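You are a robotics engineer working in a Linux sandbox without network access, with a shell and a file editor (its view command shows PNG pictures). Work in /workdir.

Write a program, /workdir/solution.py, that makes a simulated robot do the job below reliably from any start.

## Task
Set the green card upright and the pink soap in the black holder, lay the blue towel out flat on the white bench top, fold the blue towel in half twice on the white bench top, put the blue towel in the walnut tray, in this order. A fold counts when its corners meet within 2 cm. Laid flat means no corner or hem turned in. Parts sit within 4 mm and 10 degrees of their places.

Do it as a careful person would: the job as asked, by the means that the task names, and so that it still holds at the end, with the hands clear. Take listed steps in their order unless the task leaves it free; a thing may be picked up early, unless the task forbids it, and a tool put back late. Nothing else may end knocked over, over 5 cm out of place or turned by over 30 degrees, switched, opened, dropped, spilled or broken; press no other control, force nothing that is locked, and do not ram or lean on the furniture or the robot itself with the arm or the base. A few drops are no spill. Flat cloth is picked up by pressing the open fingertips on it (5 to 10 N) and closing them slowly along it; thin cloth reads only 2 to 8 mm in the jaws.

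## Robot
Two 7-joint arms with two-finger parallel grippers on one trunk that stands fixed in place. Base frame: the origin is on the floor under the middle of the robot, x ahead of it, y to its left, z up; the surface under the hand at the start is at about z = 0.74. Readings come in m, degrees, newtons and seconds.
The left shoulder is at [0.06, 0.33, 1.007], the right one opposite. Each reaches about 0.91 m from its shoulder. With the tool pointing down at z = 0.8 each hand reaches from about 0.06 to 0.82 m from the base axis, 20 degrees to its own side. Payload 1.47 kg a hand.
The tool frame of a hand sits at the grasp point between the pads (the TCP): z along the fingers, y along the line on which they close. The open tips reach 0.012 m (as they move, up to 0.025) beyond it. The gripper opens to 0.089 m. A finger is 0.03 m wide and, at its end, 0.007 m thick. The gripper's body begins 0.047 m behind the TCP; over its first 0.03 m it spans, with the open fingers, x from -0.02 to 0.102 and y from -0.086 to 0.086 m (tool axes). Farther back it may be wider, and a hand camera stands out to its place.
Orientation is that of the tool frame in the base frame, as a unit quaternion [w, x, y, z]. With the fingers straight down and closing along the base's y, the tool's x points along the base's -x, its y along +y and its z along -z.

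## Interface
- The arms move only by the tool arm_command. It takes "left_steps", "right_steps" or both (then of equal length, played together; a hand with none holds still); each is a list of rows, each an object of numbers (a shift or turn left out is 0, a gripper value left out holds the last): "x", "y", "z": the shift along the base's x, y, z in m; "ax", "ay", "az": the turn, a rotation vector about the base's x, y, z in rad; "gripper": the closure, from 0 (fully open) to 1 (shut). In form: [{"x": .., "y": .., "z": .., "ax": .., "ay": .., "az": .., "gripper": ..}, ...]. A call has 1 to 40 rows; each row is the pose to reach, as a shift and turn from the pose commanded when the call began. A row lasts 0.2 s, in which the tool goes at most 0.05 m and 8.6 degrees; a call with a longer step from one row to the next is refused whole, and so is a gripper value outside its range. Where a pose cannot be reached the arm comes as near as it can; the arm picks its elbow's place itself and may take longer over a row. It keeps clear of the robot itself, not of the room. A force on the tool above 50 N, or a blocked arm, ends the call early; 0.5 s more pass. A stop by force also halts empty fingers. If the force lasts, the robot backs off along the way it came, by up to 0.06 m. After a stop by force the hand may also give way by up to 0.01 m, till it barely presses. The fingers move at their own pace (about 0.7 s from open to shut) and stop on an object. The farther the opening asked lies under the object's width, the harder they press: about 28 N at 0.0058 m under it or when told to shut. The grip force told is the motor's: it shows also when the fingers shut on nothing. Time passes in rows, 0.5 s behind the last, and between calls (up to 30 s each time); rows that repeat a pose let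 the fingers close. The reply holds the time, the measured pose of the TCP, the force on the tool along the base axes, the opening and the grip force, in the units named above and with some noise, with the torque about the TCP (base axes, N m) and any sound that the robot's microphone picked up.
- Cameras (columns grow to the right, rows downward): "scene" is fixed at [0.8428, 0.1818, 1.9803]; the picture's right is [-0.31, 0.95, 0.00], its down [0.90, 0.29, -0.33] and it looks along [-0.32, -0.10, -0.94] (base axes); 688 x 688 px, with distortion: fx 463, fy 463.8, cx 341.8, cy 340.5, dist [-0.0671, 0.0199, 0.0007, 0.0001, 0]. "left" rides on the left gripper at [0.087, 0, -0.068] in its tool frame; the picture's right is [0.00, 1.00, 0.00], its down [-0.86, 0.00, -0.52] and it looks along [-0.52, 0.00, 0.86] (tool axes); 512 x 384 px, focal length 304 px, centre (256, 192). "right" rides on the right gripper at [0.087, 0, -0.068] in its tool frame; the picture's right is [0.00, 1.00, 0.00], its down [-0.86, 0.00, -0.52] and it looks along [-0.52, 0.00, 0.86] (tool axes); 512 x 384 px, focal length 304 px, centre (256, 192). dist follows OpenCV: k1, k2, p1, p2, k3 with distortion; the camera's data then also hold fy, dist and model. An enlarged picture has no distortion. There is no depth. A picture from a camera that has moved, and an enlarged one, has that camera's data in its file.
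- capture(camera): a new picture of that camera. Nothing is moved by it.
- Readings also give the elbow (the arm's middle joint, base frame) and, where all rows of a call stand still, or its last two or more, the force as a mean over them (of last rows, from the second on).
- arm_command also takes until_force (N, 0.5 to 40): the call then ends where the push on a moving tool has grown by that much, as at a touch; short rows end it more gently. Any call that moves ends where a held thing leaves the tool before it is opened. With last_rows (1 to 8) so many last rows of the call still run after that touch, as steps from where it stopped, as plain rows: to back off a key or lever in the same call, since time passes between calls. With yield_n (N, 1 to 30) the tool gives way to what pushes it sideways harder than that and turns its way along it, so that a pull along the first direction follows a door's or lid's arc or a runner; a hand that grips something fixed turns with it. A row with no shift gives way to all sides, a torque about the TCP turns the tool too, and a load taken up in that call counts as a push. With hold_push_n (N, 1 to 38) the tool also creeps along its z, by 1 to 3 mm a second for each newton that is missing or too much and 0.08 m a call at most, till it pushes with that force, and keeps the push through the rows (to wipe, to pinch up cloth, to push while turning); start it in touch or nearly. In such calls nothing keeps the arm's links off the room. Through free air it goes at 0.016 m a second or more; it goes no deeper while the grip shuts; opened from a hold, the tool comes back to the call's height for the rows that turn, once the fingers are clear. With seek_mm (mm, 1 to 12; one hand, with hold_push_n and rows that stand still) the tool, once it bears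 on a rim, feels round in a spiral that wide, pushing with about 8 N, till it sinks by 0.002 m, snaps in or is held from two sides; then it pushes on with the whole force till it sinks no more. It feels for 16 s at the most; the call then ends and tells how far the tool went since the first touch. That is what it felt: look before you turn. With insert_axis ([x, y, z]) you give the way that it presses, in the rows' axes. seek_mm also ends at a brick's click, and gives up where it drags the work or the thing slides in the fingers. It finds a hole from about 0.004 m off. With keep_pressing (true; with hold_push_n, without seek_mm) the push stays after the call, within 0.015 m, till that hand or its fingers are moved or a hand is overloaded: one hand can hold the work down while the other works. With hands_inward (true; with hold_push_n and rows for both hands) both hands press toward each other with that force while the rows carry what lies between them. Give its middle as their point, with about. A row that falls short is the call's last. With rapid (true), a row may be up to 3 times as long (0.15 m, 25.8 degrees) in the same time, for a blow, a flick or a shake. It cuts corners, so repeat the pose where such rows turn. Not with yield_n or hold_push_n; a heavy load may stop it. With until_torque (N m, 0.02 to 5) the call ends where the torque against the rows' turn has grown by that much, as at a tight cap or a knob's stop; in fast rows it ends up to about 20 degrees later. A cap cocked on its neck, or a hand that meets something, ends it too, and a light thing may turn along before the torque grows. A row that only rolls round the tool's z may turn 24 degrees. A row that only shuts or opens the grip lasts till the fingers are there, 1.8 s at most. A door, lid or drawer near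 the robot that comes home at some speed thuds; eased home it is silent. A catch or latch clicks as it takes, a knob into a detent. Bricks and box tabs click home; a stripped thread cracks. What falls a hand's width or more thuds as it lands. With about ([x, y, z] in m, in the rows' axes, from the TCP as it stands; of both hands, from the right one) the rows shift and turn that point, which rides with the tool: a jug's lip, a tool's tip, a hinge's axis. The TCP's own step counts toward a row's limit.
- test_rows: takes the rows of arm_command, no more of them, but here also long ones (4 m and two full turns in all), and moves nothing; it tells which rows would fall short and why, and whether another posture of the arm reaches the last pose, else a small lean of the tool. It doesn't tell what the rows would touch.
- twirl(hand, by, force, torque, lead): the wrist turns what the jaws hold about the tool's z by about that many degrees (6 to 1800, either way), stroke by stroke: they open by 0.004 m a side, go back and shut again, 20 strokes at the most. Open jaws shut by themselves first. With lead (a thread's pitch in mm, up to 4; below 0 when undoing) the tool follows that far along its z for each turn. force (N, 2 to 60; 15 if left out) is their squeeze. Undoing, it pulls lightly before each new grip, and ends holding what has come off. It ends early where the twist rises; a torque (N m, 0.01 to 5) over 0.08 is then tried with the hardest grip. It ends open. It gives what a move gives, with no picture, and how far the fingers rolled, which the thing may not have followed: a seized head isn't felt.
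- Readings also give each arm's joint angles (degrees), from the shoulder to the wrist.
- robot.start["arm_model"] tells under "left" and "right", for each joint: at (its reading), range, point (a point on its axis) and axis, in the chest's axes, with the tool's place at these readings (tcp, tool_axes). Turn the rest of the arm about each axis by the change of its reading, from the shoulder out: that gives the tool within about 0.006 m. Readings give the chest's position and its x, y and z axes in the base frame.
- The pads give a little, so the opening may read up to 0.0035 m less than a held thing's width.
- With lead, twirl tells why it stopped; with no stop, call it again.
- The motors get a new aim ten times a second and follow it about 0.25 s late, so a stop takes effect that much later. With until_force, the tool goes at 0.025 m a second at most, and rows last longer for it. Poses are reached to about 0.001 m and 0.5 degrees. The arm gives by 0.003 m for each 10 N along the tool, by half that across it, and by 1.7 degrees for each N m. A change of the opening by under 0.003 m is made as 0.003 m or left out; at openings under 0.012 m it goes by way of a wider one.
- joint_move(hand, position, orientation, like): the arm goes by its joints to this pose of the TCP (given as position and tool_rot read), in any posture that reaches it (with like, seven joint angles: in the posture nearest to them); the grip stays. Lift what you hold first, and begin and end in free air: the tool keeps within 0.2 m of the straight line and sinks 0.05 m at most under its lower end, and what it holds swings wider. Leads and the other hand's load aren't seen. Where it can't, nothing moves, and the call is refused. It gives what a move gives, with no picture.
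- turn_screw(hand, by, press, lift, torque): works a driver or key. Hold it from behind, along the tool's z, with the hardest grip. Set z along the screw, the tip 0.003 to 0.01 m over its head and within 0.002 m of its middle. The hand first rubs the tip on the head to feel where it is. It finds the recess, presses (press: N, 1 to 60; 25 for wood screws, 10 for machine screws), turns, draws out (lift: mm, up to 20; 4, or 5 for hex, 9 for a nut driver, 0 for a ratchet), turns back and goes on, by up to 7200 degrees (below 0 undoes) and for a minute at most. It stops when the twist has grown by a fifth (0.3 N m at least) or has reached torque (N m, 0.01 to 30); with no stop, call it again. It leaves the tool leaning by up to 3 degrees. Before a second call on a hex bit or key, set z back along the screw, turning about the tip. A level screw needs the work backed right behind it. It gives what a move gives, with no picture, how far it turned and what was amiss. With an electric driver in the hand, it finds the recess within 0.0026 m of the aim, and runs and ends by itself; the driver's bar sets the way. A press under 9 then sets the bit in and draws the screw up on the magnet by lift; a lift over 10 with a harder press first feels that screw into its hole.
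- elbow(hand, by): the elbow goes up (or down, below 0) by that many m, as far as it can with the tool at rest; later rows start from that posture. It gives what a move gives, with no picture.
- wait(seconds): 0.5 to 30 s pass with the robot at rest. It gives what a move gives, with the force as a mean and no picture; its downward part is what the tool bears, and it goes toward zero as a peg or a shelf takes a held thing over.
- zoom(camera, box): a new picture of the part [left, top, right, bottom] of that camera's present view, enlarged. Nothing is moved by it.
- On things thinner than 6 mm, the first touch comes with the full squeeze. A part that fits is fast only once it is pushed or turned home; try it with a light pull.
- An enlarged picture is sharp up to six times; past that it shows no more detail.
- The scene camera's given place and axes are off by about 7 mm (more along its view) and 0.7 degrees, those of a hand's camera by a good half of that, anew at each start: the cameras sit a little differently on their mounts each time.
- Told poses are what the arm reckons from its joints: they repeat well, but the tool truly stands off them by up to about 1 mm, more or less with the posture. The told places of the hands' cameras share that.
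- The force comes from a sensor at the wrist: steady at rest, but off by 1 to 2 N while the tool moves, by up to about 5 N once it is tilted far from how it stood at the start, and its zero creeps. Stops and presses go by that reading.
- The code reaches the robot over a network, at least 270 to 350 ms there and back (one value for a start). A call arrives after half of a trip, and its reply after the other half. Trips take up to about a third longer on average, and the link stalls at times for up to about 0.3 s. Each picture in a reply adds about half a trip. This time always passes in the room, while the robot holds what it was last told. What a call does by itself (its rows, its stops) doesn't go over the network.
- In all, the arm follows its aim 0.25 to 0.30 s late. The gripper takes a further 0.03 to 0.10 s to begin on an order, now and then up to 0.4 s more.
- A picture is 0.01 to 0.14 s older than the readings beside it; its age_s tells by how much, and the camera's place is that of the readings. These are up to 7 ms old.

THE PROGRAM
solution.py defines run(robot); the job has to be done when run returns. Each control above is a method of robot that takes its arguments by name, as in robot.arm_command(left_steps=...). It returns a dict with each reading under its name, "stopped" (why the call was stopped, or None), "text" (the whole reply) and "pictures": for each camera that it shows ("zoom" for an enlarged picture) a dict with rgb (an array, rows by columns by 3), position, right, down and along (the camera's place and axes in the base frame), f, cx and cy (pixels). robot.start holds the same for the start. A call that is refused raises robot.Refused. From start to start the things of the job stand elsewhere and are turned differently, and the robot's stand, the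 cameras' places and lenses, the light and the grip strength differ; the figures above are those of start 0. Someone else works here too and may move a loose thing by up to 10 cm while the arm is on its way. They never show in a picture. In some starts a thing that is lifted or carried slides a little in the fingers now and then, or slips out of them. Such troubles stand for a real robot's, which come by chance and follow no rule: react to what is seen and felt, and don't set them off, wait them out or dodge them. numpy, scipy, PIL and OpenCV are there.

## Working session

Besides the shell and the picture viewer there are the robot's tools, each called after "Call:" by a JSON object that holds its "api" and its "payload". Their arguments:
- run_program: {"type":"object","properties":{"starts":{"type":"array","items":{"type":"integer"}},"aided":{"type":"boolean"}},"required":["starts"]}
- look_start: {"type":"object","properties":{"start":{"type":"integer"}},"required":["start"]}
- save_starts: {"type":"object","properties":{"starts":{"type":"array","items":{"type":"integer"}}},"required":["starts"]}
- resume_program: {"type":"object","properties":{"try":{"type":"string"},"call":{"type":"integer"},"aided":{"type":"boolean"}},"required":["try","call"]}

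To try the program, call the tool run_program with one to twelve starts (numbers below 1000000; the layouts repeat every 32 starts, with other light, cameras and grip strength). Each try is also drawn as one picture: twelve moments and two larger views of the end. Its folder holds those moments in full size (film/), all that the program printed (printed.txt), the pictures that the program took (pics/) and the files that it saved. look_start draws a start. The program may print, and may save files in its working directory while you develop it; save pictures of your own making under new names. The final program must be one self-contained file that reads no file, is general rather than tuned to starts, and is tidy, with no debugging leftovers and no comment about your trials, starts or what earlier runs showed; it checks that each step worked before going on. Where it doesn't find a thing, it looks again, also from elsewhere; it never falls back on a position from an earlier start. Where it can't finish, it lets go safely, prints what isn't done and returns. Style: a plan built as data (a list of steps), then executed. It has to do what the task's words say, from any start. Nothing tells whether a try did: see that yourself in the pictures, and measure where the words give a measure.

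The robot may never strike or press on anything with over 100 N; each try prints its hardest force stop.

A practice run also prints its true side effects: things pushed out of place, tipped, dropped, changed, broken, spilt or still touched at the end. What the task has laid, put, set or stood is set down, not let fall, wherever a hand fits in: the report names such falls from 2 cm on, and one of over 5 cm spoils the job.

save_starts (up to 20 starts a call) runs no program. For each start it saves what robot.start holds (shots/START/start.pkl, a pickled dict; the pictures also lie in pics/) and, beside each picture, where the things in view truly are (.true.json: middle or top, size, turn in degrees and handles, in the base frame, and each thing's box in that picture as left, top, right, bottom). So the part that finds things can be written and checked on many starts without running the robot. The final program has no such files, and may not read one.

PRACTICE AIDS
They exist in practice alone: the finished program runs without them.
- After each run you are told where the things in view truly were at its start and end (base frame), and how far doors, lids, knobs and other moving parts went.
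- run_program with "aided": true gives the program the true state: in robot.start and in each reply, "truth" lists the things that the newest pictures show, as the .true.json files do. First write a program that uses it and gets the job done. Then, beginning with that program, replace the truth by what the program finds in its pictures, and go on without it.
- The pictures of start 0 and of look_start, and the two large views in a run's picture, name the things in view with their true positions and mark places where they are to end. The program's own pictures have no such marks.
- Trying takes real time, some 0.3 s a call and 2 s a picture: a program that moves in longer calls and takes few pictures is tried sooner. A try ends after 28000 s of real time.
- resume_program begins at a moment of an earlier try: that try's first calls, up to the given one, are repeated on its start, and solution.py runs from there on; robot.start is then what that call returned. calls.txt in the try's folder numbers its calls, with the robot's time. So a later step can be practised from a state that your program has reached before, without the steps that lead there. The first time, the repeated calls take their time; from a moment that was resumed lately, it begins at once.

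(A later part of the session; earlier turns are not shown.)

Call:
{"api": "run_program", "payload": {"starts": [186,190,177,179,184,187,165,169,161,191,181,189], "aided": true}}

```text
start 186: the program ran to its end; ended at 969 s after 494 calls; force stops 0; side effects: none; picture: runs/142_start186/film.png
truly, at the start (base frame, m): black holder middle [0.272, 0.344, 0.755], turned -125.0 degrees; green card middle [0.482, 0.345, 0.783], turned -84.0 degrees; pink soap middle [0.355, 0.216, 0.749], turned 73.0 degrees; blue towel middle [0.373, 0.06, 0.76], its own corners [[0.299, 0.037, 0.743], [0.429, -0.033, 0.743], [0.457, 0.213, 0.743], [0.255, 0.036, 0.776]], 29% lying open; white bench top top [0.529, 0.0, 0.74], turned -90.0 degrees; tray top [0.425, -0.247, 0.745], turned -89.0 degrees; cream card middle [0.524, 0.349, 0.783], turned -84.0 degrees; red card middle [0.566, 0.354, 0.783], turned -84.0 degrees; oak card rack middle [0.524, 0.349, 0.751], turned -84.0 degrees; box of nitrile gloves middle [0.779, 0.54, 0.773], turned -86.0 degrees; walnut tray middle [0.425, -0.247, 0.752], turned -89.0 degrees
truly, at the end (base frame, m): black holder middle [0.267, 0.328, 0.755], turned -121.0 degrees; green card middle [0.294, 0.312, 0.791], turned 58.0 degrees; pink soap middle [0.252, 0.337, 0.765], turned -121.0 degrees; blue towel middle [0.565, 0.066, 0.743], its own corners [[0.348, -0.087, 0.743], [0.343, 0.21, 0.743], [0.783, 0.21, 0.743], [0.783, -0.068, 0.743]], 99% lying open; white bench top top [0.529, 0.0, 0.74], turned -90.0 degrees; tray top [0.425, -0.247, 0.745], turned -89.0 degrees; cream card middle [0.524, 0.349, 0.783], turned -84.0 degrees; oak card rack middle [0.524, 0.349, 0.751], turned -84.0 degrees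; red card middle [0.566, 0.354, 0.783], turned -84.0 degrees; walnut tray middle [0.425, -0.247, 0.752], turned -89.0 degrees

start 190: the program ran to its end; ended at 971 s after 438 calls; force stops 0; side effects: none; picture: runs/142_start190/film.png
truly, at the start (base frame, m): black holder middle [0.601, 0.288, 0.755], turned 0.0 degrees; green card middle [0.702, 0.144, 0.783], turned -77.0 degrees; pink soap middle [0.624, 0.086, 0.749], turned 96.0 degrees; blue towel middle [0.632, -0.125, 0.76], its own corners [[0.55, -0.134, 0.743], [0.67, -0.222, 0.743], [0.744, 0.018, 0.744], [0.517, -0.14, 0.77]], 29% lying open; white bench top top [0.779, -0.15, 0.74], turned -90.0 degrees; tray top [0.691, -0.532, 0.745], turned -66.0 degrees; walnut tray middle [0.691, -0.532, 0.752], turned -66.0 degrees
truly, at the end (base frame, m): black holder middle [0.601, 0.288, 0.755], turned 0.0 degrees; green card middle [0.6, 0.321, 0.791], turned 0.0 degrees; pink soap middle [0.613, 0.094, 0.757], turned 116.0 degrees; blue towel middle [0.632, -0.125, 0.76], its own corners [[0.55, -0.134, 0.743], [0.67, -0.222, 0.743], [0.744, 0.018, 0.744], [0.517, -0.14, 0.77]], 29% lying open; white bench top top [0.779, -0.15, 0.74], turned -90.0 degrees; tray top [0.691, -0.532, 0.745], turned -66.0 degrees
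trouble: stopped in row 5 (left hand): the held thing left the tool; the commanded pose is now the measured one
trouble: the pink soap does not stay in view
trouble: the pink soap does not stay in view
trouble: the pink soap does not stay in view
trouble: the pink soap does not stay in view
trouble: the pink soap does not stay in view
trouble: the pink soap does not stay in view
trouble: the pink soap does not stay in view
trouble: the pink soap does not stay in view

start 177: the program ran to its end; ended at 1045 s after 443 calls; force stops 0; side effects: none; picture: runs/142_start177/film.png
truly, at the start (base frame, m): black holder middle [0.427, 0.129, 0.755], turned 91.0 degrees; green card middle [0.69, 0.288, 0.783], turned -106.0 degrees; pink soap middle [0.619, 0.417, 0.749], turned -104.0 degrees; blue towel middle [0.513, -0.044, 0.761], its own corners [[0.445, -0.05, 0.743], [0.545, -0.146, 0.743], [0.576, 0.073, 0.743], [0.379, -0.024, 0.753]], 28% lying open; white bench top top [0.679, -0.05, 0.74], turned -90.0 degrees; tray top [0.62, -0.426, 0.745], turned -72.0 degrees
truly, at the end (base frame, m): black holder middle [0.427, 0.129, 0.755], turned 91.0 degrees; green card middle [0.397, 0.127, 0.791], turned 91.0 degrees; pink soap middle [0.445, 0.129, 0.765], turned -89.0 degrees; blue towel middle [0.539, -0.095, 0.753], its own corners [[0.63, -0.024, 0.761], [0.635, -0.016, 0.743], [0.639, -0.018, 0.748], [0.634, -0.009, 0.764]], 26% lying open; white bench top top [0.679, -0.05, 0.74], turned -90.0 degrees; tray top [0.62, -0.426, 0.745], turned -72.0 degrees; cream card middle [0.73, 0.276, 0.783], turned -106.0 degrees; oak card rack middle [0.73, 0.276, 0.751], turned -106.0 degrees; red card middle [0.77, 0.264,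 0.783], turned -106.0 degrees

start 179: the program ran to its end; ended at 1067 s after 453 calls; force stops 0; side effects: none; picture: runs/142_start179/film.png
truly, at the start (base frame, m): black holder middle [0.349, 0.172, 0.755], turned 97.0 degrees; green card middle [0.537, 0.246, 0.783], turned -70.0 degrees; pink soap middle [0.294, 0.28, 0.749], turned -130.0 degrees; blue towel middle [0.483, -0.047, 0.759], its own corners [[0.4, -0.048, 0.743], [0.506, -0.157, 0.743], [0.606, 0.088, 0.744], [0.353, -0.033, 0.76]], 34% lying open; white bench top top [0.529, -0.1, 0.74], turned -90.0 degrees; tray top [0.5, -0.456, 0.745], turned -65.0 degrees; cream card middle [0.577, 0.26, 0.783], turned -70.0 degrees; oak card rack middle [0.577, 0.26, 0.751], turned -70.0 degrees; red card middle [0.616, 0.275, 0.783], turned -70.0 degrees; walnut tray middle [0.5, -0.456, 0.752], turned -65.0 degrees
truly, at the end (base frame, m): black holder middle [0.349, 0.172, 0.755], turned 97.0 degrees; green card middle [0.317, 0.17, 0.791], turned -83.0 degrees; pink soap middle [0.367, 0.174, 0.765], turned 97.0 degrees; blue towel middle [0.552, -0.154, 0.753], its own corners [[0.66, -0.093, 0.763], [0.655, -0.081, 0.743], [0.658, -0.083, 0.749], [0.657, -0.074, 0.762]], 26% lying open; white bench top top [0.529, -0.1, 0.74], turned -90.0 degrees; tray top [0.5, -0.456, 0.745], turned -65.0 degrees; walnut tray middle [0.5, -0.456, 0.752], turned -65.0 degrees; cream card middle [0.576, 0.26, 0.783], turned -70.0 degrees

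start 184: the program ran to its end; ended at 1053 s after 452 calls; force stops 0; side effects: none; picture: runs/142_start184/film.png
truly, at the start (base frame, m): black holder middle [0.505, 0.269, 0.755], turned 174.0 degrees; green card middle [0.727, 0.242, 0.783], turned -117.0 degrees; pink soap middle [0.506, 0.405, 0.749], turned -17.0 degrees; blue towel middle [0.512, -0.02, 0.76], its own corners [[0.454, -0.028, 0.743], [0.549, -0.124, 0.743], [0.598, 0.132, 0.744], [0.386, -0.033, 0.766]], 29% lying open; white bench top top [0.679, -0.05, 0.74], turned -90.0 degrees; tray top [0.602, -0.275, 0.745], turned -81.0 degrees; walnut tray middle [0.602, -0.275, 0.752], turned -81.0 degrees
truly, at the end (base frame, m): black holder middle [0.505, 0.27, 0.755], turned 174.0 degrees; green card middle [0.5, 0.241, 0.791], turned 174.0 degrees; pink soap middle [0.506, 0.287, 0.765], turned -6.0 degrees; blue towel middle [0.529, -0.082, 0.754], its own corners [[0.636, -0.015, 0.762], [0.628, 0.002, 0.743], [0.63, -0.009, 0.749], [0.623, 0.002, 0.759]], 25% lying open; white bench top top [0.679, -0.05, 0.74], turned -90.0 degrees; tray top [0.607, -0.315, 0.745], turned -81.0 degrees

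start 187: the program ran to its end; ended at 972 s after 389 calls; force stops 0; side effects: none; picture: runs/142_start187/film.png
truly, at the start (base frame, m): black holder middle [0.493, 0.039, 0.755], turned -142.0 degrees; green card middle [0.659, 0.065, 0.783], turned -106.0 degrees; pink soap middle [0.637, 0.24, 0.749], turned 127.0 degrees; blue towel middle [0.501, -0.195, 0.762], its own corners [[0.436, -0.199, 0.743], [0.527, -0.3, 0.743], [0.613, -0.07, 0.743], [0.386, -0.203, 0.759]], 29% lying open; white bench top top [0.679, -0.25, 0.74], turned -90.0 degrees; tray top [0.608, -0.556, 0.745], turned -92.0 degrees; walnut tray middle [0.608, -0.556, 0.752], turned -92.0 degrees
truly, at the end (base frame, m): black holder middle [0.493, 0.039, 0.755], turned -142.0 degrees; green card middle [0.511, 0.015, 0.791], turned 38.0 degrees; pink soap middle [0.481, 0.053, 0.765], turned -142.0 degrees; blue towel middle [0.568, -0.238, 0.748], its own corners [[0.765, -0.112, 0.753], [0.778, -0.358, 0.751], [0.339, -0.354, 0.743], [0.426, -0.078, 0.752]], 74% lying open; white bench top top [0.679, -0.25, 0.74], turned -90.0 degrees; tray top [0.608, -0.556, 0.745], turned -92.0 degrees; walnut tray middle [0.608, -0.556, 0.752], turned -92.0 degrees
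trouble: the top layer of the towel is not smooth

start 165: the program ran to its end; ended at 1011 s after 438 calls; force stops 0; side effects: none; picture: runs/142_start165/film.png
truly, at the start (base frame, m): black holder middle [0.378, 0.298, 0.755], turned 55.0 degrees; green card middle [0.508, 0.414, 0.783], turned -103.0 degrees; pink soap middle [0.405, 0.423, 0.749], turned -99.0 degrees; blue towel middle [0.479, 0.009, 0.759], its own corners [[0.418, -0.01, 0.743], [0.527, -0.092, 0.743], [0.576, 0.16, 0.744], [0.36, 0.003, 0.758]], 32% lying open; white bench top top [0.629, 0.0, 0.74], turned -90.0 degrees; tray top [0.528, -0.333, 0.745], turned -70.0 degrees; cream card middle [0.548, 0.405, 0.783], turned -103.0 degrees; red card middle [0.589, 0.395, 0.783], turned -103.0 degrees; oak card rack middle [0.548, 0.405, 0.751], turned -103.0 degrees
truly, at the end (base frame, m): black holder middle [0.378, 0.298, 0.755], turned 55.0 degrees; green card middle [0.351, 0.316, 0.791], turned -124.0 degrees; pink soap middle [0.393, 0.287, 0.765], turned -125.0 degrees; blue towel middle [0.546, 0.034, 0.744], its own corners [[0.74, 0.177, 0.743], [0.764, -0.102, 0.749], [0.329, -0.114, 0.743], [0.335, 0.179, 0.743]], 94% lying open; white bench top top [0.629, 0.0, 0.74], turned -90.0 degrees; tray top [0.528, -0.333, 0.745], turned -70.0 degrees; cream card middle [0.549, 0.405, 0.783], turned -103.0 degrees; oak card rack middle [0.549, 0.405, 0.751], turned -103.0 degrees; red card middle [0.59, 0.395, 0.783], turned -103.0 degrees; walnut tray middle [0.528, -0.333, 0.752], turned -70.0 degrees
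trouble: the pink soap is not in the hand

start 169: the program ran to its end; ended at 610 s after 263 calls; force stops 0; side effects: none; picture: runs/142_start169/film.png
truly, at the start (base frame, m): black holder middle [0.455, 0.616, 0.755], turned -88.0 degrees; green card middle [0.721, 0.648, 0.783], turned -125.0 degrees; pink soap middle [0.482, 0.729, 0.749], turned -147.0 degrees; blue towel middle [0.595, 0.305, 0.762], its own corners [[0.529, 0.284, 0.743], [0.642, 0.208, 0.743], [0.679, 0.441, 0.743], [0.498, 0.257, 0.777]], 27% lying open; white bench top top [0.679, 0.3, 0.74], turned -90.0 degrees; tray top [0.526, -0.005, 0.745], turned -98.0 degrees; walnut tray middle [0.526, -0.005, 0.752], turned -98.0 degrees; cream card middle [0.755, 0.624, 0.783], turned -125.0 degrees
truly, at the end (base frame, m): black holder middle [0.455, 0.616, 0.755], turned -88.0 degrees; green card middle [0.487, 0.617, 0.791], turned -89.0 degrees; pink soap middle [0.437, 0.616, 0.765], turned -88.0 degrees; blue towel middle [0.527, -0.022, 0.758], its own corners [[0.641, 0.035, 0.749], [0.636, 0.028, 0.766], [0.635, 0.041, 0.761], [0.642, 0.034, 0.755]], 26% lying open; white bench top top [0.679, 0.3, 0.74], turned -90.0 degrees; tray top [0.521, -0.033, 0.745], turned -98.0 degrees

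start 161: the program ran to its end; ended at 1033 s after 765 calls; force stops 0; side effects: none; picture: runs/142_start161/film.png
truly, at the start (base frame, m): black holder middle [0.336, 0.272, 0.755], turned 38.0 degrees; green card middle [0.522, 0.369, 0.783], turned -124.0 degrees; pink soap middle [0.322, 0.44, 0.749], turned 140.0 degrees; blue towel middle [0.432, 0.089, 0.759], its own corners [[0.373, 0.058, 0.743], [0.498, 0.002, 0.743], [0.502, 0.258, 0.743], [0.304, 0.058, 0.758]], 32% lying open; white bench top top [0.579, 0.05, 0.74], turned -90.0 degrees; tray top [0.486, -0.336, 0.745], turned -113.0 degrees; cream card middle [0.556, 0.346, 0.783], turned -124.0 degrees; red card middle [0.591, 0.322, 0.783], turned -124.0 degrees; oak card rack middle [0.556, 0.346, 0.751], turned -124.0 degrees; walnut tray middle [0.486, -0.336, 0.752], turned -113.0 degrees
truly, at the end (base frame, m): black holder middle [0.336, 0.272, 0.755], turned 38.0 degrees; green card middle [0.481, 0.374, 0.755], turned -124.0 degrees; pink soap middle [0.322, 0.44, 0.749], turned 140.0 degrees; blue towel middle [0.432, 0.089, 0.759], its own corners [[0.373, 0.058, 0.743], [0.498, 0.002, 0.743], [0.502, 0.258, 0.743], [0.304, 0.058, 0.758]], 32% lying open; white bench top top [0.579, 0.05, 0.74], turned -90.0 degrees; tray top [0.486, -0.336, 0.745], turned -113.0 degrees; walnut tray middle [0.486, -0.336, 0.752], turned -113.0 degrees; cream card middle [0.556, 0.346, 0.783], turned -124.0 degrees; oak card rack middle [0.556, 0.346, 0.751], turned -124.0 degrees; red card middle [0.591, 0.322, 0.783], turned -124.0 degrees
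trouble: stopped in row 6 (left hand): the held thing left the tool; the commanded pose is now the measured one
trouble: the green card does not stay in view
trouble: the green card does not stay in view
trouble: the green card does not stay in view
trouble: the green card does not stay in view
trouble: the green card does not stay in view
trouble: the green card does not stay in view
trouble: the green card does not stay in view

start 191: the program ran to its end; ended at 1048 s after 461 calls; force stops 0; side effects: none; picture: runs/142_start191/film.png
truly, at the start (base frame, m): black holder middle [0.376, 0.593, 0.755], turned -54.0 degrees; green card middle [0.626, 0.545, 0.783], turned -60.0 degrees; pink soap middle [0.5, 0.671, 0.749], turned -103.0 degrees; blue towel middle [0.408, 0.348, 0.759], its own corners [[0.341, 0.325, 0.743], [0.453, 0.243, 0.743], [0.521, 0.493, 0.743], [0.29, 0.342, 0.761]], 32% lying open; white bench top top [0.579, 0.3, 0.74], turned -90.0 degrees; tray top [0.476, -0.048, 0.745], turned -83.0 degrees; walnut tray middle [0.476, -0.048, 0.752], turned -83.0 degrees; cream card middle [0.662, 0.565, 0.783], turned -60.0 degrees; oak card rack middle [0.663, 0.565, 0.751], turned -60.0 degrees; red card middle [0.699, 0.586, 0.783], turned -60.0 degrees
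truly, at the end (base frame, m): black holder middle [0.376, 0.593, 0.755], turned -54.0 degrees; green card middle [0.402, 0.612, 0.791], turned 126.0 degrees; pink soap middle [0.362, 0.582, 0.765], turned -54.0 degrees; blue towel middle [0.697, 0.266, 0.746], its own corners [[0.577, 0.139, 0.744], [0.651, 0.426, 0.743], [0.629, 0.442, 0.75], [0.538, 0.159, 0.743]], 54% lying open; white bench top top [0.579, 0.3, 0.74], turned -90.0 degrees; tray top [0.476, -0.048, 0.745], turned -83.0 degrees; cream card middle [0.661, 0.565, 0.783], turned -60.0 degrees
trouble: the top layer of the towel is not smooth

start 181: the program ran to its end; ended at 941 s after 420 calls; force stops 0; side effects: none; picture: runs/142_start181/film.png
truly, at the start (base frame, m): black holder middle [0.497, 0.413, 0.755], turned 102.0 degrees; green card middle [0.673, 0.528, 0.783], turned -103.0 degrees; pink soap middle [0.446, 0.559, 0.749], turned -146.0 degrees; blue towel middle [0.51, 0.19, 0.759], its own corners [[0.441, 0.167, 0.743], [0.568, 0.096, 0.743], [0.601, 0.348, 0.744], [0.383, 0.176, 0.746]], 32% lying open; white bench top top [0.679, 0.15, 0.74], turned -90.0 degrees; tray top [0.571, -0.239, 0.745], turned -77.0 degrees; walnut tray middle [0.571, -0.239, 0.752], turned -77.0 degrees; cream card middle [0.714, 0.519, 0.783], turned -103.0 degrees; oak card rack middle [0.714, 0.519, 0.751], turned -103.0 degrees; red card middle [0.755, 0.509, 0.783], turned -103.0 degrees
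truly, at the end (base frame, m): black holder middle [0.497, 0.413, 0.755], turned 102.0 degrees; green card middle [0.468, 0.406, 0.791], turned 102.0 degrees; pink soap middle [0.514, 0.417, 0.765], turned 102.0 degrees; blue towel middle [0.567, -0.236, 0.759], its own corners [[0.641, -0.136, 0.749], [0.645, -0.144, 0.766], [0.646, -0.137, 0.76], [0.641, -0.138, 0.755]], 26% lying open; white bench top top [0.679, 0.15, 0.74], turned -90.0 degrees; tray top [0.571, -0.239, 0.745], turned -77.0 degrees

start 189: the program ran to its end; ended at 989 s after 419 calls; force stops 0; side effects: none; picture: runs/142_start189/film.png
truly, at the start (base frame, m): black holder middle [0.453, -0.002, 0.755], turned 137.0 degrees; green card middle [0.67, -0.126, 0.783], turned -56.0 degrees; pink soap middle [0.69, 0.018, 0.749], turned 166.0 degrees; blue towel middle [0.596, -0.31, 0.762], its own corners [[0.519, -0.314, 0.743], [0.633, -0.405, 0.743], [0.697, -0.177, 0.743], [0.48, -0.308, 0.79]], 27% lying open; white bench top top [0.729, -0.4, 0.74], turned -90.0 degrees; tray top [0.561, -0.777, 0.745], turned -85.0 degrees
truly, at the end (base frame, m): black holder middle [0.453, -0.002, 0.755], turned 137.0 degrees; green card middle [0.431, -0.026, 0.791], turned -43.0 degrees; pink soap middle [0.466, 0.012, 0.765], turned 137.0 degrees; blue towel middle [0.587, -0.351, 0.749], its own corners [[0.645, -0.21, 0.754], [0.701, -0.454, 0.743], [0.469, -0.529, 0.743], [0.394, -0.243, 0.743]], 59% lying open; white bench top top [0.729, -0.4, 0.74], turned -90.0 degrees; tray top [0.561, -0.777, 0.745], turned -85.0 degrees
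trouble: no short hem of the towel could be taken
```

```bash
cd /workdir; for s in 186 177 179 184 187 165; do echo == $s; grep "STEP\|FAILED\|TROUBLE\|GAP\|overhang\|  sides\|skew" runs/142_start$s/log.txt | cut -c1-170; done
```

```text
== 186
[0 rt0] CK 0 STEP 0 get ready
[20 rt16] CK 13 STEP 1 set the green card upright in the 
[81 rt62] CK 45 STEP 2 set the pink soap in the black hol
FAILED set the pink soap in the black holder
[162 rt121] CK 84 STEP 2 set the pink soap in the black hol
FAILED set the pink soap in the black holder
[209 rt167] CK 112 STEP 2 set the pink soap in the black hol
FAILED set the pink soap in the black holder
[254 rt200] CK 138 STEP 2 set the pink soap in the black hol
FAILED set the pink soap in the black holder
[300 rt239] CK 166 STEP 2 set the pink soap in the black hol
FAILED set the pink soap in the black holder
[362 rt285] CK 204 STEP 2 set the pink soap in the black hol
FAILED set the pink soap in the black holder
[406 rt318] CK 231 STEP 2 set the pink soap in the black hol
FAILED set the pink soap in the black holder
[450 rt350] CK 257 STEP 2 set the pink soap in the black hol
FAILED set the pink soap in the black holder
[500 rt386] CK 285 STEP 2 set the pink soap in the black hol
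FAILED set the pink soap in the black holder
[546 rt419] CK 312 STEP 2 set the pink soap in the black hol
FAILED set the pink soap in the black holder
[593 rt452] CK 340 STEP 2 set the pink soap in the black hol
[639 rt490] CK 366 STEP 3 lay the blue towel out flat
FAILED lay the blue towel out flat
[756 rt681] CK 412 STEP 3 lay the blue towel out flat
FAILED lay the blue towel out flat
[851 rt840] CK 447 STEP 3 lay the blue towel out flat
FAILED lay the blue towel out flat
[967 rt1028] CK 494 STEP 3 lay the blue towel out flat
== 177
[0 rt0] CK 0 STEP 0 get ready
[24 rt19] CK 13 STEP 1 set the green card upright in the 
[91 rt70] CK 45 STEP 2 set the pink soap in the black hol
[130 rt100] CK 66 STEP 3 lay the blue towel out flat
FAILED lay the blue towel out flat
[330 rt512] CK 136 STEP 3 lay the blue towel out flat
[375 rt591] CK 154 STEP 4 fold the blue towel in half
  skew [0. 0.] [-1.  -2.3] [0.1 0. ]
  sides [296.7 215.7 292.9 217.4] filled 1.032 yaw 8 [ 0.541 -0.108]
[417 rt653] CK 175 STEP 5 fold the blue towel in half again
  overhang [1. 0.] [  1.2 -83.6] [1. 0.]
  GAP 86.0 TRUE 72.8 seen base err [-3, -2] top err [-18, -14] outer err [-4, -1] [[0, -3], [4, -73], [3, -72]]
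  GAP 24.7 TRUE 22.6 kept base err [-3, 5] top err [-1, -1] outer err [-1, 0] [[0, -2], [0, 6], [1, -16]]
  GAP 21.1 TRUE 19.4 kept base err [-3, 6] top err [0, -1] outer err [0, 0] [[0, -1], [-1, 7], [0, -12]]
  GAP 21.2 TRUE 19.0 kept base err [-3, 11] top err [0, -2] outer err [0, 0] [[1, -2], [-2, 12], [1, -7]]
  GAP 25.2 TRUE 23.8 seen base err [-3, -1] top err [0, -1] outer err [-4, 0] [[-1, -2], [-2, 12], [-1, -11]]
  GAP 25.5 TRUE 23.8 kept base err [-3, -1] top err [0, -1] outer err [-4, 0] [[-1, -2], [-2, 12], [-1, -11]]
  GAP 23.8 TRUE 21.5 kept base err [-3, -2] top err [-1, -1] outer err [-5, 1] [[0, -2], [-2, 11], [1, -10]]
  GAP 23.0 TRUE 21.1 kept base err [1, -2] top err [-1, -1] outer err [-1, 0] [[-1, -2], [-3, 12], [1, -9]]
  sides [137.3 206.3 153.4 212.3] filled 1.072 yaw 26 [ 0.54  -0.084]
  GAP 22.6 TRUE 21.1 seen base err [-3, -1] top err [-1, -1] outer err [0, 0] [[-1, -2], [-2, 12], [0, -9]]
FAILED fold the blue towel in half again
  sides [139.6 208.1 153.8 212.5] filled 1.071 yaw 26 [ 0.539 -0.084]
[603 rt852] CK 256 STEP 3 lay the blue towel out flat
FAILED lay the blue towel out flat
[712 rt1047] CK 298 STEP 3 lay the blue towel out flat
FAILED lay the blue towel out flat
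[826 rt1240] CK 340 STEP 3 lay the blue towel out flat
[867 rt1296] CK 357 STEP 4 fold the blue towel in half
  skew [5.3 0. ] [ 4.1 -1.9] [5.3 0. ]
  sides [297.4 218.  291.5 218.9] filled 1.030 yaw 3 [ 0.524 -0.115]
[910 rt1362] CK 379 STEP 5 fold the blue towel in half again
  overhang [6.1 8.6] [-17.5 -15.8] [0.8 8.6]
  GAP 25.7 TRUE 24.2 seen base err [-4, -2] top err [-13, -22] outer err [-1, 2] [[6, -3], [-10, -18], [1, 3]]
  GAP 23.2 TRUE 21.5 kept base err [-4, -2] top err [-11, -20] outer err [0, 1] [[5, -2], [-9, -16], [0, 4]]
  GAP 20.0 TRUE 20.2 kept base err [-3, -2] top err [-8, -19] outer err [0, 0] [[6, -2], [-8, -14], [0, 5]]
  GAP 20.6 TRUE 19.9 kept base err [-3, 2] top err [-8, -19] outer err [0, 1] [[6, -3], [-8, -11], [-1, 8]]
  GAP 16.1 TRUE 15.5 seen base err [-1, -1] top err [-7, -14] outer err [0, 1] [[4, -3], [-6, -7], [0, 7]]
  sides [133.7 196.8 150.9 218.8] filled 1.086 yaw 8 [ 0.536 -0.097]
  GAP 16.0 TRUE 15.5 seen base err [-1, -1] top err [-7, -14] outer err [1, 1] [[4, -3], [-6, -7], [0, 7]]
[1044 rt1510] CK 443 STEP 6 put the blue towel in the walnut t
== 179
[0 rt0] CK 0 STEP 0 get ready
[23 rt21] CK 13 STEP 1 set the green card upright in the 
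[85 rt66] CK 44 STEP 2 set the pink soap in the black hol
[141 rt105] CK 70 STEP 3 lay the blue towel out flat
FAILED lay the blue towel out flat
[270 rt323] CK 117 STEP 3 lay the blue towel out flat
[369 rt468] CK 152 STEP 4 fold the blue towel in half
  skew [0. 0.] [-0.2 -2.3] [1.1 0. ]
  sides [291.1 213.5 284.5 215.6] filled 1.030 yaw 5 [ 0.522 -0.083]
[410 rt533] CK 173 STEP 5 fold the blue towel in half again
  overhang [1.4 0. ] [ -5.4 -68.6] [1.4 0. ]
  GAP 82.9 TRUE 63.0 seen base err [-2, 0] top err [-38, -14] outer err [0, 0] [[2, -1], [-2, -63], [-1, -59]]
  GAP 30.8 TRUE 23.2 kept base err [0, 21] top err [-2, -1] outer err [2, 2] [[2, -1], [-8, 19], [-6, -4]]
  GAP 26.2 TRUE 25.6 kept base err [-2, 20] top err [1, -2] outer err [1, -1] [[2, -1], [-10, 22], [-6, -2]]
  GAP 24.7 TRUE 25.1 seen base err [-2, -1] top err [-2, 0] outer err [-5, 0] [[2, -1], [-3, 23], [0, -1]]
  GAP 25.1 TRUE 25.1 kept base err [-3, -1] top err [-2, -1] outer err [-6, -1] [[2, -1], [-3, 23], [0, -1]]
  GAP 24.0 TRUE 25.5 kept base err [-3, -2] top err [-1, -1] outer err [-6, -1] [[2, -1], [-4, 23], [1, 3]]
  GAP 24.0 TRUE 30.4 kept base err [-5, 2] top err [1, -1] outer err [-8, -1] [[2, -2], [-7, 27], [-2, 7]]
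  sides [135.2 215.  157.7 214.5] filled 1.075 yaw 18 [ 0.519 -0.048]
  GAP 19.7 TRUE 30.4 seen base err [-13, 19] top err [0, 0] outer err [-6, -1] [[1, -3], [-4, 27], [-1, 8]]
FAILED fold the blue towel in half again
  sides [139.2 214.2 157.8 216.3] filled 1.072 yaw 18 [ 0.519 -0.046]
[592 rt735] CK 250 STEP 3 lay the blue towel out flat
FAILED lay the blue towel out flat
[664 rt873] CK 278 STEP 3 lay the blue towel out flat
FAILED lay the blue towel out flat
[777 rt1058] CK 320 STEP 3 lay the blue towel out flat
[820 rt1117] CK 338 STEP 4 fold the blue towel in half
  skew [ 2.1 -1.9] [ 1.1 -4.9] [2.1 0. ]
  sides [292.7 213.1 288.3 217.4] filled 1.026 yaw 7 [ 0.531 -0.09 ]
[856 rt1165] CK 359 STEP 5 fold the blue towel in half again
  overhang [2.1 6.8] [ -7.9 -18.7] [0.  5.9]
  GAP 25.9 TRUE 23.0 seen base err [-2, -1] top err [-1, -3] outer err [0, 0] [[3, -3], [2, 1], [-2, -22]]
  GAP 21.2 TRUE 20.0 kept base err [-2, 0] top err [-1, -2] outer err [1, 0] [[2, -2], [1, 2], [-1, -18]]
  GAP 21.9 TRUE 20.0 kept base err [-1, 2] top err [0, -2] outer err [2, 0] [[2, -2], [0, 4], [-1, -16]]
  GAP 24.9 TRUE 22.0 seen base err [-1, 0] top err [-1, -2] outer err [-2, 1] [[3, -2], [3, 4], [2, -18]]
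  GAP 25.6 TRUE 24.0 seen base err [-1, 0] top err [-2, -2] outer err [-1, 0] [[2, -2], [2, 3], [4, -21]]
  GAP 26.5 TRUE 24.0 kept base err [-1, 1] top err [-2, -3] outer err [0, 0] [[2, -2], [2, 3], [4, -21]]
  GAP 21.0 TRUE 21.1 kept base err [-1, 0] top err [0, 0] outer err [-1, -1] [[2, -3], [1, 3], [4, -18]]
  GAP 21.1 TRUE 19.2 kept base err [1, 5] top err [0, -1] outer err [-1, 1] [[3, -2], [1, 7], [6, -12]]
  sides [135.9 201.2 149.8 213.5] filled 1.048 yaw 2 [ 0.544 -0.158]
  GAP 21.7 TRUE 19.2 seen base err [-1, 0] top err [0, -1] outer err [-3, 1] [[3, -2], [2, 7], [5, -12]]
FAILED fold the blue towel in half again
  sides [135.9 201.7 151.5 215.4] filled 1.052 yaw 2 [ 0.544 -0.157]
[1065 rt1399] CK 453 STEP 3 lay the blue towel out flat
== 184
[0 rt0] CK 0 STEP 0 get ready
[22 rt18] CK 13 STEP 1 set the green card upright in the 
[87 rt66] CK 44 STEP 2 set the pink soap in the black hol
[123 rt105] CK 65 STEP 3 lay the blue towel out flat
[372 rt522] CK 153 STEP 4 fold the blue towel in half
  skew [ 0.  -0.5] [-0.3 -3.5] [0.  0.9]
  sides [295.8 216.5 293.2 220.2] filled 1.032 yaw 2 [ 0.517 -0.001]
[415 rt585] CK 176 STEP 5 fold the blue towel in half again
  overhang [0.3 7.1] [ -9.4 -14.3] [0.3 6.8]
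  GAP 21.9 TRUE 21.2 seen base err [-1, 0] top err [-1, -1] outer err [0, 0] [[1, -2], [-7, 8], [-6, -14]]
  GAP 21.2 TRUE 20.4 seen base err [0, -1] top err [-2, -2] outer err [0, -1] [[1, -2], [-6, 4], [-3, -16]]
  GAP 21.1 TRUE 19.9 seen base err [-1, -1] top err [-2, -2] outer err [0, -1] [[1, -2], [-6, 4], [0, -15]]
  GAP 20.3 TRUE 19.9 kept base err [-1, -1] top err [-2, -2] outer err [0, -1] [[1, -2], [-6, 4], [-1, -15]]
  GAP 21.9 TRUE 21.5 kept base err [-1, 2] top err [0, -1] outer err [2, -1] [[0, -2], [-8, 7], [0, -13]]
  sides [133.5 213.7 149.3 215.9] filled 1.099 yaw 7 [ 0.514 -0.099]
  GAP 20.9 TRUE 21.5 seen base err [-1, -1] top err [-2, 0] outer err [0, -1] [[0, -2], [-7, 8], [-2, -13]]
FAILED fold the blue towel in half again
  sides [134.  216.1 149.9 219.6] filled 1.096 yaw 7 [ 0.512 -0.099]
[585 rt763] CK 255 STEP 3 lay the blue towel out flat
[760 rt1054] CK 318 STEP 4 fold the blue towel in half
  skew [7.  2.4] [ 6.6 -4.4] [7.  2.4]
  sides [296.2 216.8 289.2 222. ] filled 1.025 yaw 1 [0.517 0.011]
[798 rt1111] CK 340 STEP 5 fold the blue towel in half again
  overhang [9.2 8. ] [ -6.8 -17. ] [2.2 6.8]
  GAP 26.2 TRUE 25.2 seen base err [-1, 0] top err [-2, -2] outer err [0, -1] [[7, -2], [0, 7], [2, -18]]
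  GAP 22.6 TRUE 21.6 kept base err [-2, -2] top err [0, -1] outer err [1, 0] [[6, -3], [-1, 5], [3, -16]]
  GAP 21.8 TRUE 22.1 kept base err [-3, 2] top err [-1, 0] outer err [0, -1] [[5, -3], [-3, 9], [2, -12]]
  GAP 24.1 TRUE 22.1 seen base err [-2, -1] top err [-1, -2] outer err [-1, 0] [[2, -8], [-5, 5], [0, -16]]
  GAP 23.8 TRUE 21.5 seen base err [-1, -1] top err [-1, -2] outer err [-5, 0] [[3, -9], [-4, 3], [5, -16]]
  GAP 22.4 TRUE 22.8 seen base err [-1, -2] top err [-2, -3] outer err [-6, -1] [[1, -10], [-4, 0], [7, -20]]
  GAP 22.1 TRUE 22.8 kept base err [-1, -2] top err [-2, -3] outer err [-6, -1] [[1, -10], [-4, 0], [7, -20]]
  GAP 19.0 TRUE 21.6 kept base err [0, -2] top err [0, -1] outer err [-6, -1] [[2, -10], [-4, 0], [8, -18]]
  GAP 17.6 TRUE 21.4 kept base err [0, -3] top err [1, -1] outer err [-5, -2] [[2, -11], [-5, 0], [8, -17]]
  sides [139.1 212.5 143.8 215.6] filled 1.066 yaw 6 [ 0.525 -0.083]
  GAP 19.1 TRUE 21.4 seen base err [0, -1] top err [0, -1] outer err [-5, -2] [[1, -11], [-5, 1], [6, -18]]
FAILED fold the blue towel in half again
  sides [138.  215.1 143.9 218.6] filled 1.070 yaw 6 [ 0.524 -0.082]
[1052 rt1376] CK 452 STEP 3 lay the blue towel out flat
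== 187
[0 rt0] CK 0 STEP 0 get ready
[23 rt18] CK 13 STEP 1 set the green card upright in the 
[85 rt65] CK 44 STEP 2 set the pink soap in the black hol
[126 rt95] CK 65 STEP 3 lay the blue towel out flat
FAILED lay the blue towel out flat
[230 rt283] CK 107 STEP 3 lay the blue towel out flat
FAILED lay the blue towel out flat
[342 rt481] CK 148 STEP 3 lay the blue towel out flat
[386 rt560] CK 166 STEP 4 fold the blue towel in half
  skew [ 0.  -0.3] [-2.4 -3.3] [0. 0.]
  sides [290.2 214.7 287.8 216.1] filled 1.033 yaw -2 [ 0.516 -0.212]
[425 rt623] CK 187 STEP 5 fold the blue towel in half again
TROUBLE the top layer of the towel is not smooth
FAILED fold the blue towel in half again
  sides [120.9 215.9 128.6 216.1] filled 1.085 yaw -2 [ 0.517 -0.129]
[470 rt674] CK 210 STEP 3 lay the blue towel out flat
FAILED lay the blue towel out flat
[569 rt853] CK 246 STEP 3 lay the blue towel out flat
FAILED lay the blue towel out flat
[684 rt1049] CK 286 STEP 3 lay the blue towel out flat
FAILED lay the blue towel out flat
[790 rt1235] CK 327 STEP 3 lay the blue towel out flat
FAILED lay the blue towel out flat
[969 rt1537] CK 389 STEP 3 lay the blue towel out flat
== 165
[0 rt0] CK 0 STEP 0 get ready
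[23 rt19] CK 13 STEP 1 set the green card upright in the 
[81 rt62] CK 45 STEP 2 set the pink soap in the black hol
TROUBLE the pink soap is not in the hand
FAILED set the pink soap in the black holder
[99 rt74] CK 55 STEP 2 set the pink soap in the black hol
[136 rt102] CK 77 STEP 3 lay the blue towel out flat
FAILED lay the blue towel out flat
[248 rt291] CK 119 STEP 3 lay the blue towel out flat
[292 rt354] CK 137 STEP 4 fold the blue towel in half
  skew [10.4 -2. ] [ 8.8 -5. ] [10.4  0.1]
  sides [298.7 217.9 294.  220.2] filled 1.015 yaw -0 [0.525 0.023]
[330 rt413] CK 159 STEP 5 fold the blue towel in half again
  overhang [11.5 25.2] [-14.1   6.2] [ 1.1 24.2]
  GAP 31.6 TRUE 26.4 seen base err [5, -11] top err [-1, -3] outer err [-1, -2] [[10, -3], [0, 21], [-1, 2]]
FAILED fold the blue towel in half again
  sides [140.5 218.9 162.9 217.7] filled 1.092 yaw 2 [0.516 0.112]
[386 rt478] CK 188 STEP 3 lay the blue towel out flat
FAILED lay the blue towel out flat
[455 rt607] CK 216 STEP 3 lay the blue towel out flat
FAILED lay the blue towel out flat
[596 rt850] CK 263 STEP 3 lay the blue towel out flat
[644 rt922] CK 282 STEP 4 fold the blue towel in half
  skew [9.7 2.8] [ 9.1 -2.6] [9.7 2.8]
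  sides [299.8 217.9 292.4 220.7] filled 1.015 yaw 2 [0.533 0.013]
[679 rt975] CK 303 STEP 5 fold the blue towel in half again
  overhang [11.  11.5] [-11.7 -15.5] [ 1.3 10.1]
  GAP 26.7 TRUE 25.0 seen base err [-3, 1] top err [-2, -3] outer err [-1, -2] [[10, -3], [2, 8], [0, -17]]
  GAP 22.1 TRUE 22.1 kept base err [-2, 1] top err [-2, -2] outer err [-1, -2] [[10, -3], [1, 8], [1, -14]]
  GAP 21.5 TRUE 20.2 kept base err [-3, 4] top err [-1, -3] outer err [-1, -2] [[9, -3], [-2, 11], [-1, -9]]
  GAP 21.0 TRUE 20.2 kept base err [-4, 5] top err [-1, -2] outer err [-1, -2] [[8, -4], [-1, 11], [-2, -9]]
  GAP 21.6 TRUE 19.1 kept base err [-3, 6] top err [-1, -3] outer err [-1, -1] [[8, -4], [-2, 13], [-2, -6]]
  sides [140.6 214.  158.  214.5] filled 1.083 yaw 15 [0.524 0.107]
  GAP 21.8 TRUE 19.1 seen base err [-4, -1] top err [-2, -3] outer err [0, -1] [[8, -4], [-1, 13], [-3, -6]]
FAILED fold the blue towel in half again
  sides [142.6 214.2 159.4 216.4] filled 1.081 yaw 15 [0.524 0.11 ]
[789 rt1088] CK 357 STEP 3 lay the blue towel out flat
FAILED lay the blue towel out flat
[864 rt1199] CK 386 STEP 3 lay the blue towel out flat
FAILED lay the blue towel out flat
[1008 rt1452] CK 438 STEP 3 lay the blue towel out flat
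```

```bash
cd /workdir; for s in 169 191 181 189; do echo == $s; grep "STEP\|FAILED\|TROUBLE\|GAP\|overhang\|  sides\|skew" runs/142_start$s/log.txt | cut -c1-170; done; head -20 runs/142_start161/log.txt | cut -c1-200;  head -30 runs/142_start190/log.txt | cut -c1-200
```

```text
== 169
[0 rt0] CK 0 STEP 0 get ready
[24 rt19] CK 13 STEP 1 set the green card upright in the 
[87 rt66] CK 44 STEP 2 set the pink soap in the black hol
[126 rt94] CK 65 STEP 3 lay the blue towel out flat
[415 rt568] CK 165 STEP 4 fold the blue towel in half
  skew [0. 0.] [-0.3 -0.9] [1. 0.]
  sides [292.7 217.  290.6 215.6] filled 1.029 yaw -7 [0.524 0.277]
[458 rt631] CK 188 STEP 5 fold the blue towel in half again
  overhang [0.8 5.3] [ -5.8 -10.2] [0.8 5.3]
  GAP 16.2 TRUE 17.0 seen base err [-2, -4] top err [0, -1] outer err [1, -2] [[0, 1], [-8, 9], [-5, -8]]
  GAP 15.6 TRUE 16.0 seen base err [-1, -3] top err [0, -1] outer err [0, -1] [[0, 1], [-8, 8], [-5, -8]]
  sides [134.8 205.2 142.1 215.3] filled 1.093 yaw -8 [0.518 0.281]
  GAP 16.2 TRUE 16.0 seen base err [-1, -3] top err [0, 0] outer err [0, -1] [[0, 1], [-8, 8], [-5, -8]]
[555 rt734] CK 237 STEP 6 put the blue towel in the walnut t
  GAP 14.3 TRUE 13.0 kept base err [-2, -10] top err [1, 0] outer err [0, -1] [[1, -1], [-7, 5], [-4, -7]]
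  sides [138.2 209.8 146.3 211.4] filled 1.081 yaw -6 [ 0.525 -0.017]
  GAP 13.2 TRUE 13.0 seen base err [-2, -3] top err [0, -1] outer err [0, -1] [[1, -1], [-7, 5], [-4, -8]]
== 191
[0 rt0] CK 0 STEP 0 get ready
[24 rt19] CK 13 STEP 1 set the green card upright in the 
[91 rt69] CK 45 STEP 2 set the pink soap in the black hol
[148 rt111] CK 76 STEP 3 lay the blue towel out flat
FAILED lay the blue towel out flat
[265 rt330] CK 120 STEP 3 lay the blue towel out flat
FAILED lay the blue towel out flat
[307 rt395] CK 139 STEP 3 lay the blue towel out flat
[349 rt456] CK 157 STEP 4 fold the blue towel in half
  skew [ 4.4 -0.6] [ 3.7 -3.6] [4.4 1.5]
  sides [294.7 214.4 290.4 217.6] filled 1.025 yaw -10 [0.535 0.287]
[384 rt505] CK 178 STEP 5 fold the blue towel in half again
  overhang [5.3 3.2] [ -2.8 -18.6] [0.8 2.9]
  GAP 24.2 TRUE 22.4 seen base err [-3, -1] top err [-3, -3] outer err [-2, -1] [[7, -3], [6, 0], [8, -21]]
  GAP 23.8 TRUE 21.6 kept base err [-2, 0] top err [-1, -2] outer err [-2, -1] [[7, -3], [6, 1], [9, -20]]
  GAP 23.1 TRUE 21.8 seen base err [-4, -1] top err [-2, -1] outer err [-4, 0] [[8, -3], [7, 0], [10, -19]]
  GAP 23.1 TRUE 21.6 seen base err [-4, -1] top err [-3, -2] outer err [-4, -1] [[8, -3], [7, 1], [10, -19]]
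  GAP 22.9 TRUE 21.6 kept base err [-4, -1] top err [-3, -2] outer err [-5, -1] [[8, -3], [7, 1], [10, -19]]
  GAP 23.2 TRUE 22.1 kept base err [-3, 0] top err [-2, -1] outer err [-5, -1] [[8, -3], [7, 2], [12, -18]]
  sides [137.4 210.8 143.3 215.7] filled 1.093 yaw -12 [0.53 0.23]
  GAP 21.7 TRUE 22.1 seen base err [-2, -1] top err [-3, -1] outer err [-6, -1] [[8, -3], [7, 1], [11, -19]]
FAILED fold the blue towel in half again
  sides [136.1 213.3 145.1 219.5] filled 1.092 yaw -12 [0.528 0.23 ]
[562 rt697] CK 263 STEP 3 lay the blue towel out flat
FAILED lay the blue towel out flat
[668 rt903] CK 304 STEP 3 lay the blue towel out flat
[832 rt1172] CK 365 STEP 4 fold the blue towel in half
  skew [ 0.  -1.3] [ 0.2 -4.3] [1.6 0. ]
  sides [292.4 205.2 293.4 218.5] filled 1.034 yaw -16 [0.639 0.303]
[868 rt1220] CK 386 STEP 5 fold the blue towel in half again
  overhang [0.5 0.6] [-88.8 -86.4] [0.5 0. ]
TROUBLE the top layer of the towel is not smooth
  sides [151.8 206.7 152.7 218.2] filled 1.121 yaw -15 [0.663 0.369]
FAILED fold the blue towel in half again
  sides [153.  208.3 154.1 218.5] filled 1.124 yaw -15 [0.662 0.37 ]
[909 rt1266] CK 409 STEP 3 lay the blue towel out flat
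FAILED lay the blue towel out flat
[1045 rt1514] CK 461 STEP 3 lay the blue towel out flat
== 181
[0 rt0] CK 0 STEP 0 get ready
[24 rt20] CK 13 STEP 1 set the green card upright in the 
[87 rt68] CK 44 STEP 2 set the pink soap in the black hol
[148 rt116] CK 80 STEP 3 lay the blue towel out flat
FAILED lay the blue towel out flat
[252 rt310] CK 123 STEP 3 lay the blue towel out flat
[296 rt369] CK 141 STEP 4 fold the blue towel in half
  skew [-106.5  -35.6] [-109.5  -38.6] [0.1 0.8]
  sides [288.2 208.7 288.  214.6] filled 1.035 yaw 2 [0.513 0.121]
FAILED fold the blue towel in half
[342 rt443] CK 163 STEP 3 lay the blue towel out flat
FAILED lay the blue towel out flat
[453 rt630] CK 204 STEP 3 lay the blue towel out flat
[496 rt712] CK 223 STEP 4 fold the blue towel in half
  skew [  4.5 -81. ] [-116.8  -84. ] [4.5 0. ]
  sides [290.  209.7 287.3 207.1] filled 1.044 yaw 3 [0.516 0.131]
FAILED fold the blue towel in half
[541 rt771] CK 245 STEP 3 lay the blue towel out flat
[698 rt1019] CK 304 STEP 4 fold the blue towel in half
  skew [0. 0.] [-2.  -2.9] [0.  0.7]
  sides [289.7 215.5 283.5 214.3] filled 1.041 yaw 3 [0.52  0.109]
[745 rt1088] CK 327 STEP 5 fold the blue towel in half again
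  overhang [4.7 0.5] [  0.2 -18.8] [4.7 0.5]
  GAP 18.9 TRUE 19.1 seen base err [-1, -2] top err [-1, -1] outer err [1, -1] [[-1, -2], [-2, 1], [-1, -18]]
  GAP 16.5 TRUE 17.3 seen base err [-1, -2] top err [0, -1] outer err [0, -2] [[-1, -1], [0, -1], [2, -17]]
  GAP 14.4 TRUE 15.3 seen base err [-1, -2] top err [0, -1] outer err [0, -2] [[-2, -1], [2, -2], [2, -15]]
  sides [137.  205.7 142.5 211.9] filled 1.077 yaw 2 [0.52 0.04]
  GAP 14.3 TRUE 15.3 seen base err [-1, -1] top err [0, 0] outer err [-1, -1] [[-2, -1], [2, -2], [2, -15]]
[886 rt1247] CK 394 STEP 6 put the blue towel in the walnut t
  GAP 9.1 TRUE 8.9 kept base err [0, -1] top err [0, 0] outer err [-1, 0] [[-1, -2], [4, -2], [1, -9]]
  sides [135.9 212.  138.3 210.4] filled 1.088 yaw 18 [ 0.56  -0.234]
  GAP 10.0 TRUE 8.9 seen base err [-1, -2] top err [0, -1] outer err [-1, 0] [[-1, -2], [4, -2], [1, -9]]
== 189
[0 rt0] CK 0 STEP 0 get ready
[23 rt18] CK 13 STEP 1 set the green card upright in the 
[89 rt66] CK 45 STEP 2 set the pink soap in the black hol
[138 rt100] CK 71 STEP 3 lay the blue towel out flat
[357 rt446] CK 151 STEP 4 fold the blue towel in half
  skew [0. 0.] [-2.1 -0.2] [0. 1.]
  sides [294.6 218.5 288.7 218. ] filled 1.034 yaw 17 [ 0.559 -0.361]
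[397 rt506] CK 172 STEP 5 fold the blue towel in half again
  overhang [3.7 6.7] [ -3.4 -34.8] [3.7 6.7]
  GAP 38.9 TRUE 23.7 seen base err [-3, -2] top err [3, -15] outer err [2, -1] [[-1, 0], [-13, 9], [-8, -14]]
  GAP 26.8 TRUE 21.3 kept base err [-3, 0] top err [0, -4] outer err [2, 0] [[-1, 0], [-16, 11], [-4, -7]]
  GAP 28.4 TRUE 21.9 kept base err [-3, 3] top err [3, -8] outer err [2, 0] [[-1, 0], [-17, 14], [-7, -2]]
  sides [146.5 211.1 152.4 205.2] filled 1.091 yaw 25 [ 0.533 -0.275]
FAILED fold the blue towel in half again
  sides [146.7 212.4 155.2 205.9] filled 1.088 yaw 25 [ 0.532 -0.275]
[458 rt579] CK 207 STEP 3 lay the blue towel out flat
FAILED lay the blue towel out flat
[566 rt753] CK 249 STEP 3 lay the blue towel out flat
[620 rt822] CK 271 STEP 4 fold the blue towel in half
  skew [-4.6  3.3] [-7.6  2.3] [0.  3.3]
  sides [295.9 218.2 291.6 212.5] filled 1.038 yaw 15 [ 0.557 -0.346]
[661 rt880] CK 292 STEP 5 fold the blue towel in half again
  overhang [9.1 5.9] [ -2.1 -41.7] [4.5 4.2]
  GAP 45.5 TRUE 21.6 seen base err [-1, -1] top err [2, -24] outer err [0, 0] [[1, 1], [-7, 8], [-8, -13]]
  GAP 45.1 TRUE 20.6 kept base err [-1, -3] top err [5, -24] outer err [2, 0] [[0, 0], [-8, 7], [-9, -14]]
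  sides [148.1 212.5 152.1 206. ] filled 1.099 yaw 19 [ 0.536 -0.267]
FAILED fold the blue towel in half again
  sides [146.7 213.6 153.7 207.7] filled 1.104 yaw 19 [ 0.535 -0.268]
[716 rt940] CK 322 STEP 3 lay the blue towel out flat
TROUBLE no short hem of the towel could be taken
FAILED lay the blue towel out flat
[987 rt1369] CK 419 STEP 3 lay the blue towel out flat
[0 rt0] CK 0 STEP 0 get ready
  survey {'tray': [469, -354], 'card': [508, 357], 'lder': [319, 257], 'soap': [306, 425]}
  survey {'tray': [469, -354], 'card': [507, 357], 'lder': [319, 257], 'soap': [306, 425]}
[21 rt17] CK 13 STEP 1 set the green card upright in the 
true up -0.6862110517150386 [-0.1135  0.0284  0.    ]
in hand 1.0 [ 0.1581  0.0057 63.9625] [ 0.404   0.0532 -0.1252]
  load green card -0.1 lean [0. 0.] left
TROUBLE stopped in row 6 (left hand): the held thing left the tool; the commanded pose is now the measured one
  survey {'tray': [485, -339], 'lder': [336, 272], 'soap': [323, 440]}
FAILED set the green card upright in the black holder
[52 rt44] CK 35 STEP 1 set the green card upright in the 
TROUBLE the green card does not stay in view
  survey {'tray': [485, -339], 'lder': [336, 272], 'soap': [323, 440]}
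FAILED set the green card upright in the black holder
[203 rt167] CK 147 STEP 1 set the green card upright in the 
TROUBLE the green card does not stay in view
  survey {'tray': [485, -339], 'lder': [336, 272], 'soap': [323, 440]}
FAILED set the green card upright in the black holder
[356 rt292] CK 260 STEP 1 set the green card upright in the 
TROUBLE the green card does not stay in view
[0 rt0] CK 0 STEP 0 get ready
  survey {'soap': [620, 88], 'tray': [691, -532], 'card': [697, 147], 'lder': [595, 291]}
  survey {'soap': [620, 88], 'tray': [691, -532], 'card': [697, 147], 'lder': [595, 291]}
[26 rt21] CK 13 STEP 1 set the green card upright in the 
true up -0.48828571163927503 [-0.0854  0.0071 -0.    ]
in hand 0.9991001193806276 [-0.5399  0.5561 63.8477] [0.008  0.0413 0.1339]
  load green card 0.1 lean [0. 0.] left
in hand 1.0 [ 0.3222  1.1366 63.7802] [ 0.3032 -0.0288  0.1149]
   err(tool axes) held [0.2284 0.5464 0.1801] holder [ 0.043  -0.3364  0.0002]
lowered 3.5 [-0.3074 -0.0105  1.8378] [ 0.3 -0.1  0.4] stopped in row 14 (l
lowered 3.5 [ 0.329  -0.4602 -1.7001] [ 0.1 -1.2  0.7] None
lowered 3.5 [ 0.3072 -0.1115  0.7814] [-0.3 -2.4  0.4] stopped in row 12 (l
  survey {'soap': [625, 86], 'tray': [697, -534], 'card': [600, 322], 'lder': [601, 289]}
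seated green card 1.0 [-0.5286 -0.2673  0.471 ] 1.995174634018456 -0.0915748932574445
[86 rt66] CK 42 STEP 2 set the pink soap in the black hol
in hand 0.846069570688101 [ 0.3842  0.6104 27.5542] [ 0.7874 -0.2905  0.0232]
  load pink soap 0.8 lean [0. 0.] left
TROUBLE stopped in row 5 (left hand): the held thing left the tool; the commanded pose is now the measured one
  survey {'soap': [607, 90], 'tray': [697, -534], 'card': [600, 322], 'lder': [601, 288]}
FAILED set the pink soap in the black holder
[107 rt81] CK 53 STEP 2 set the pink soap in the black hol
TROUBLE the pink soap does not stay in view
  survey {'soap': [607, 90], 'tray': [697, -534], 'card': [600, 322], 'lder': [601, 288]}
FAILED set the pink soap in the black holder
[214 rt153] CK 101 STEP 2 set the pink soap in the black hol
TROUBLE the pink soap does not stay in view
  survey {'soap': [607, 90], 'tray': [697, -534], 'card': [600, 322], 'lder': [601, 288]}
FAILED set the pink soap in the black holder
[325 rt223] CK 149 STEP 2 set the pink soap in the black hol
TROUBLE the pink soap does not stay in view
```

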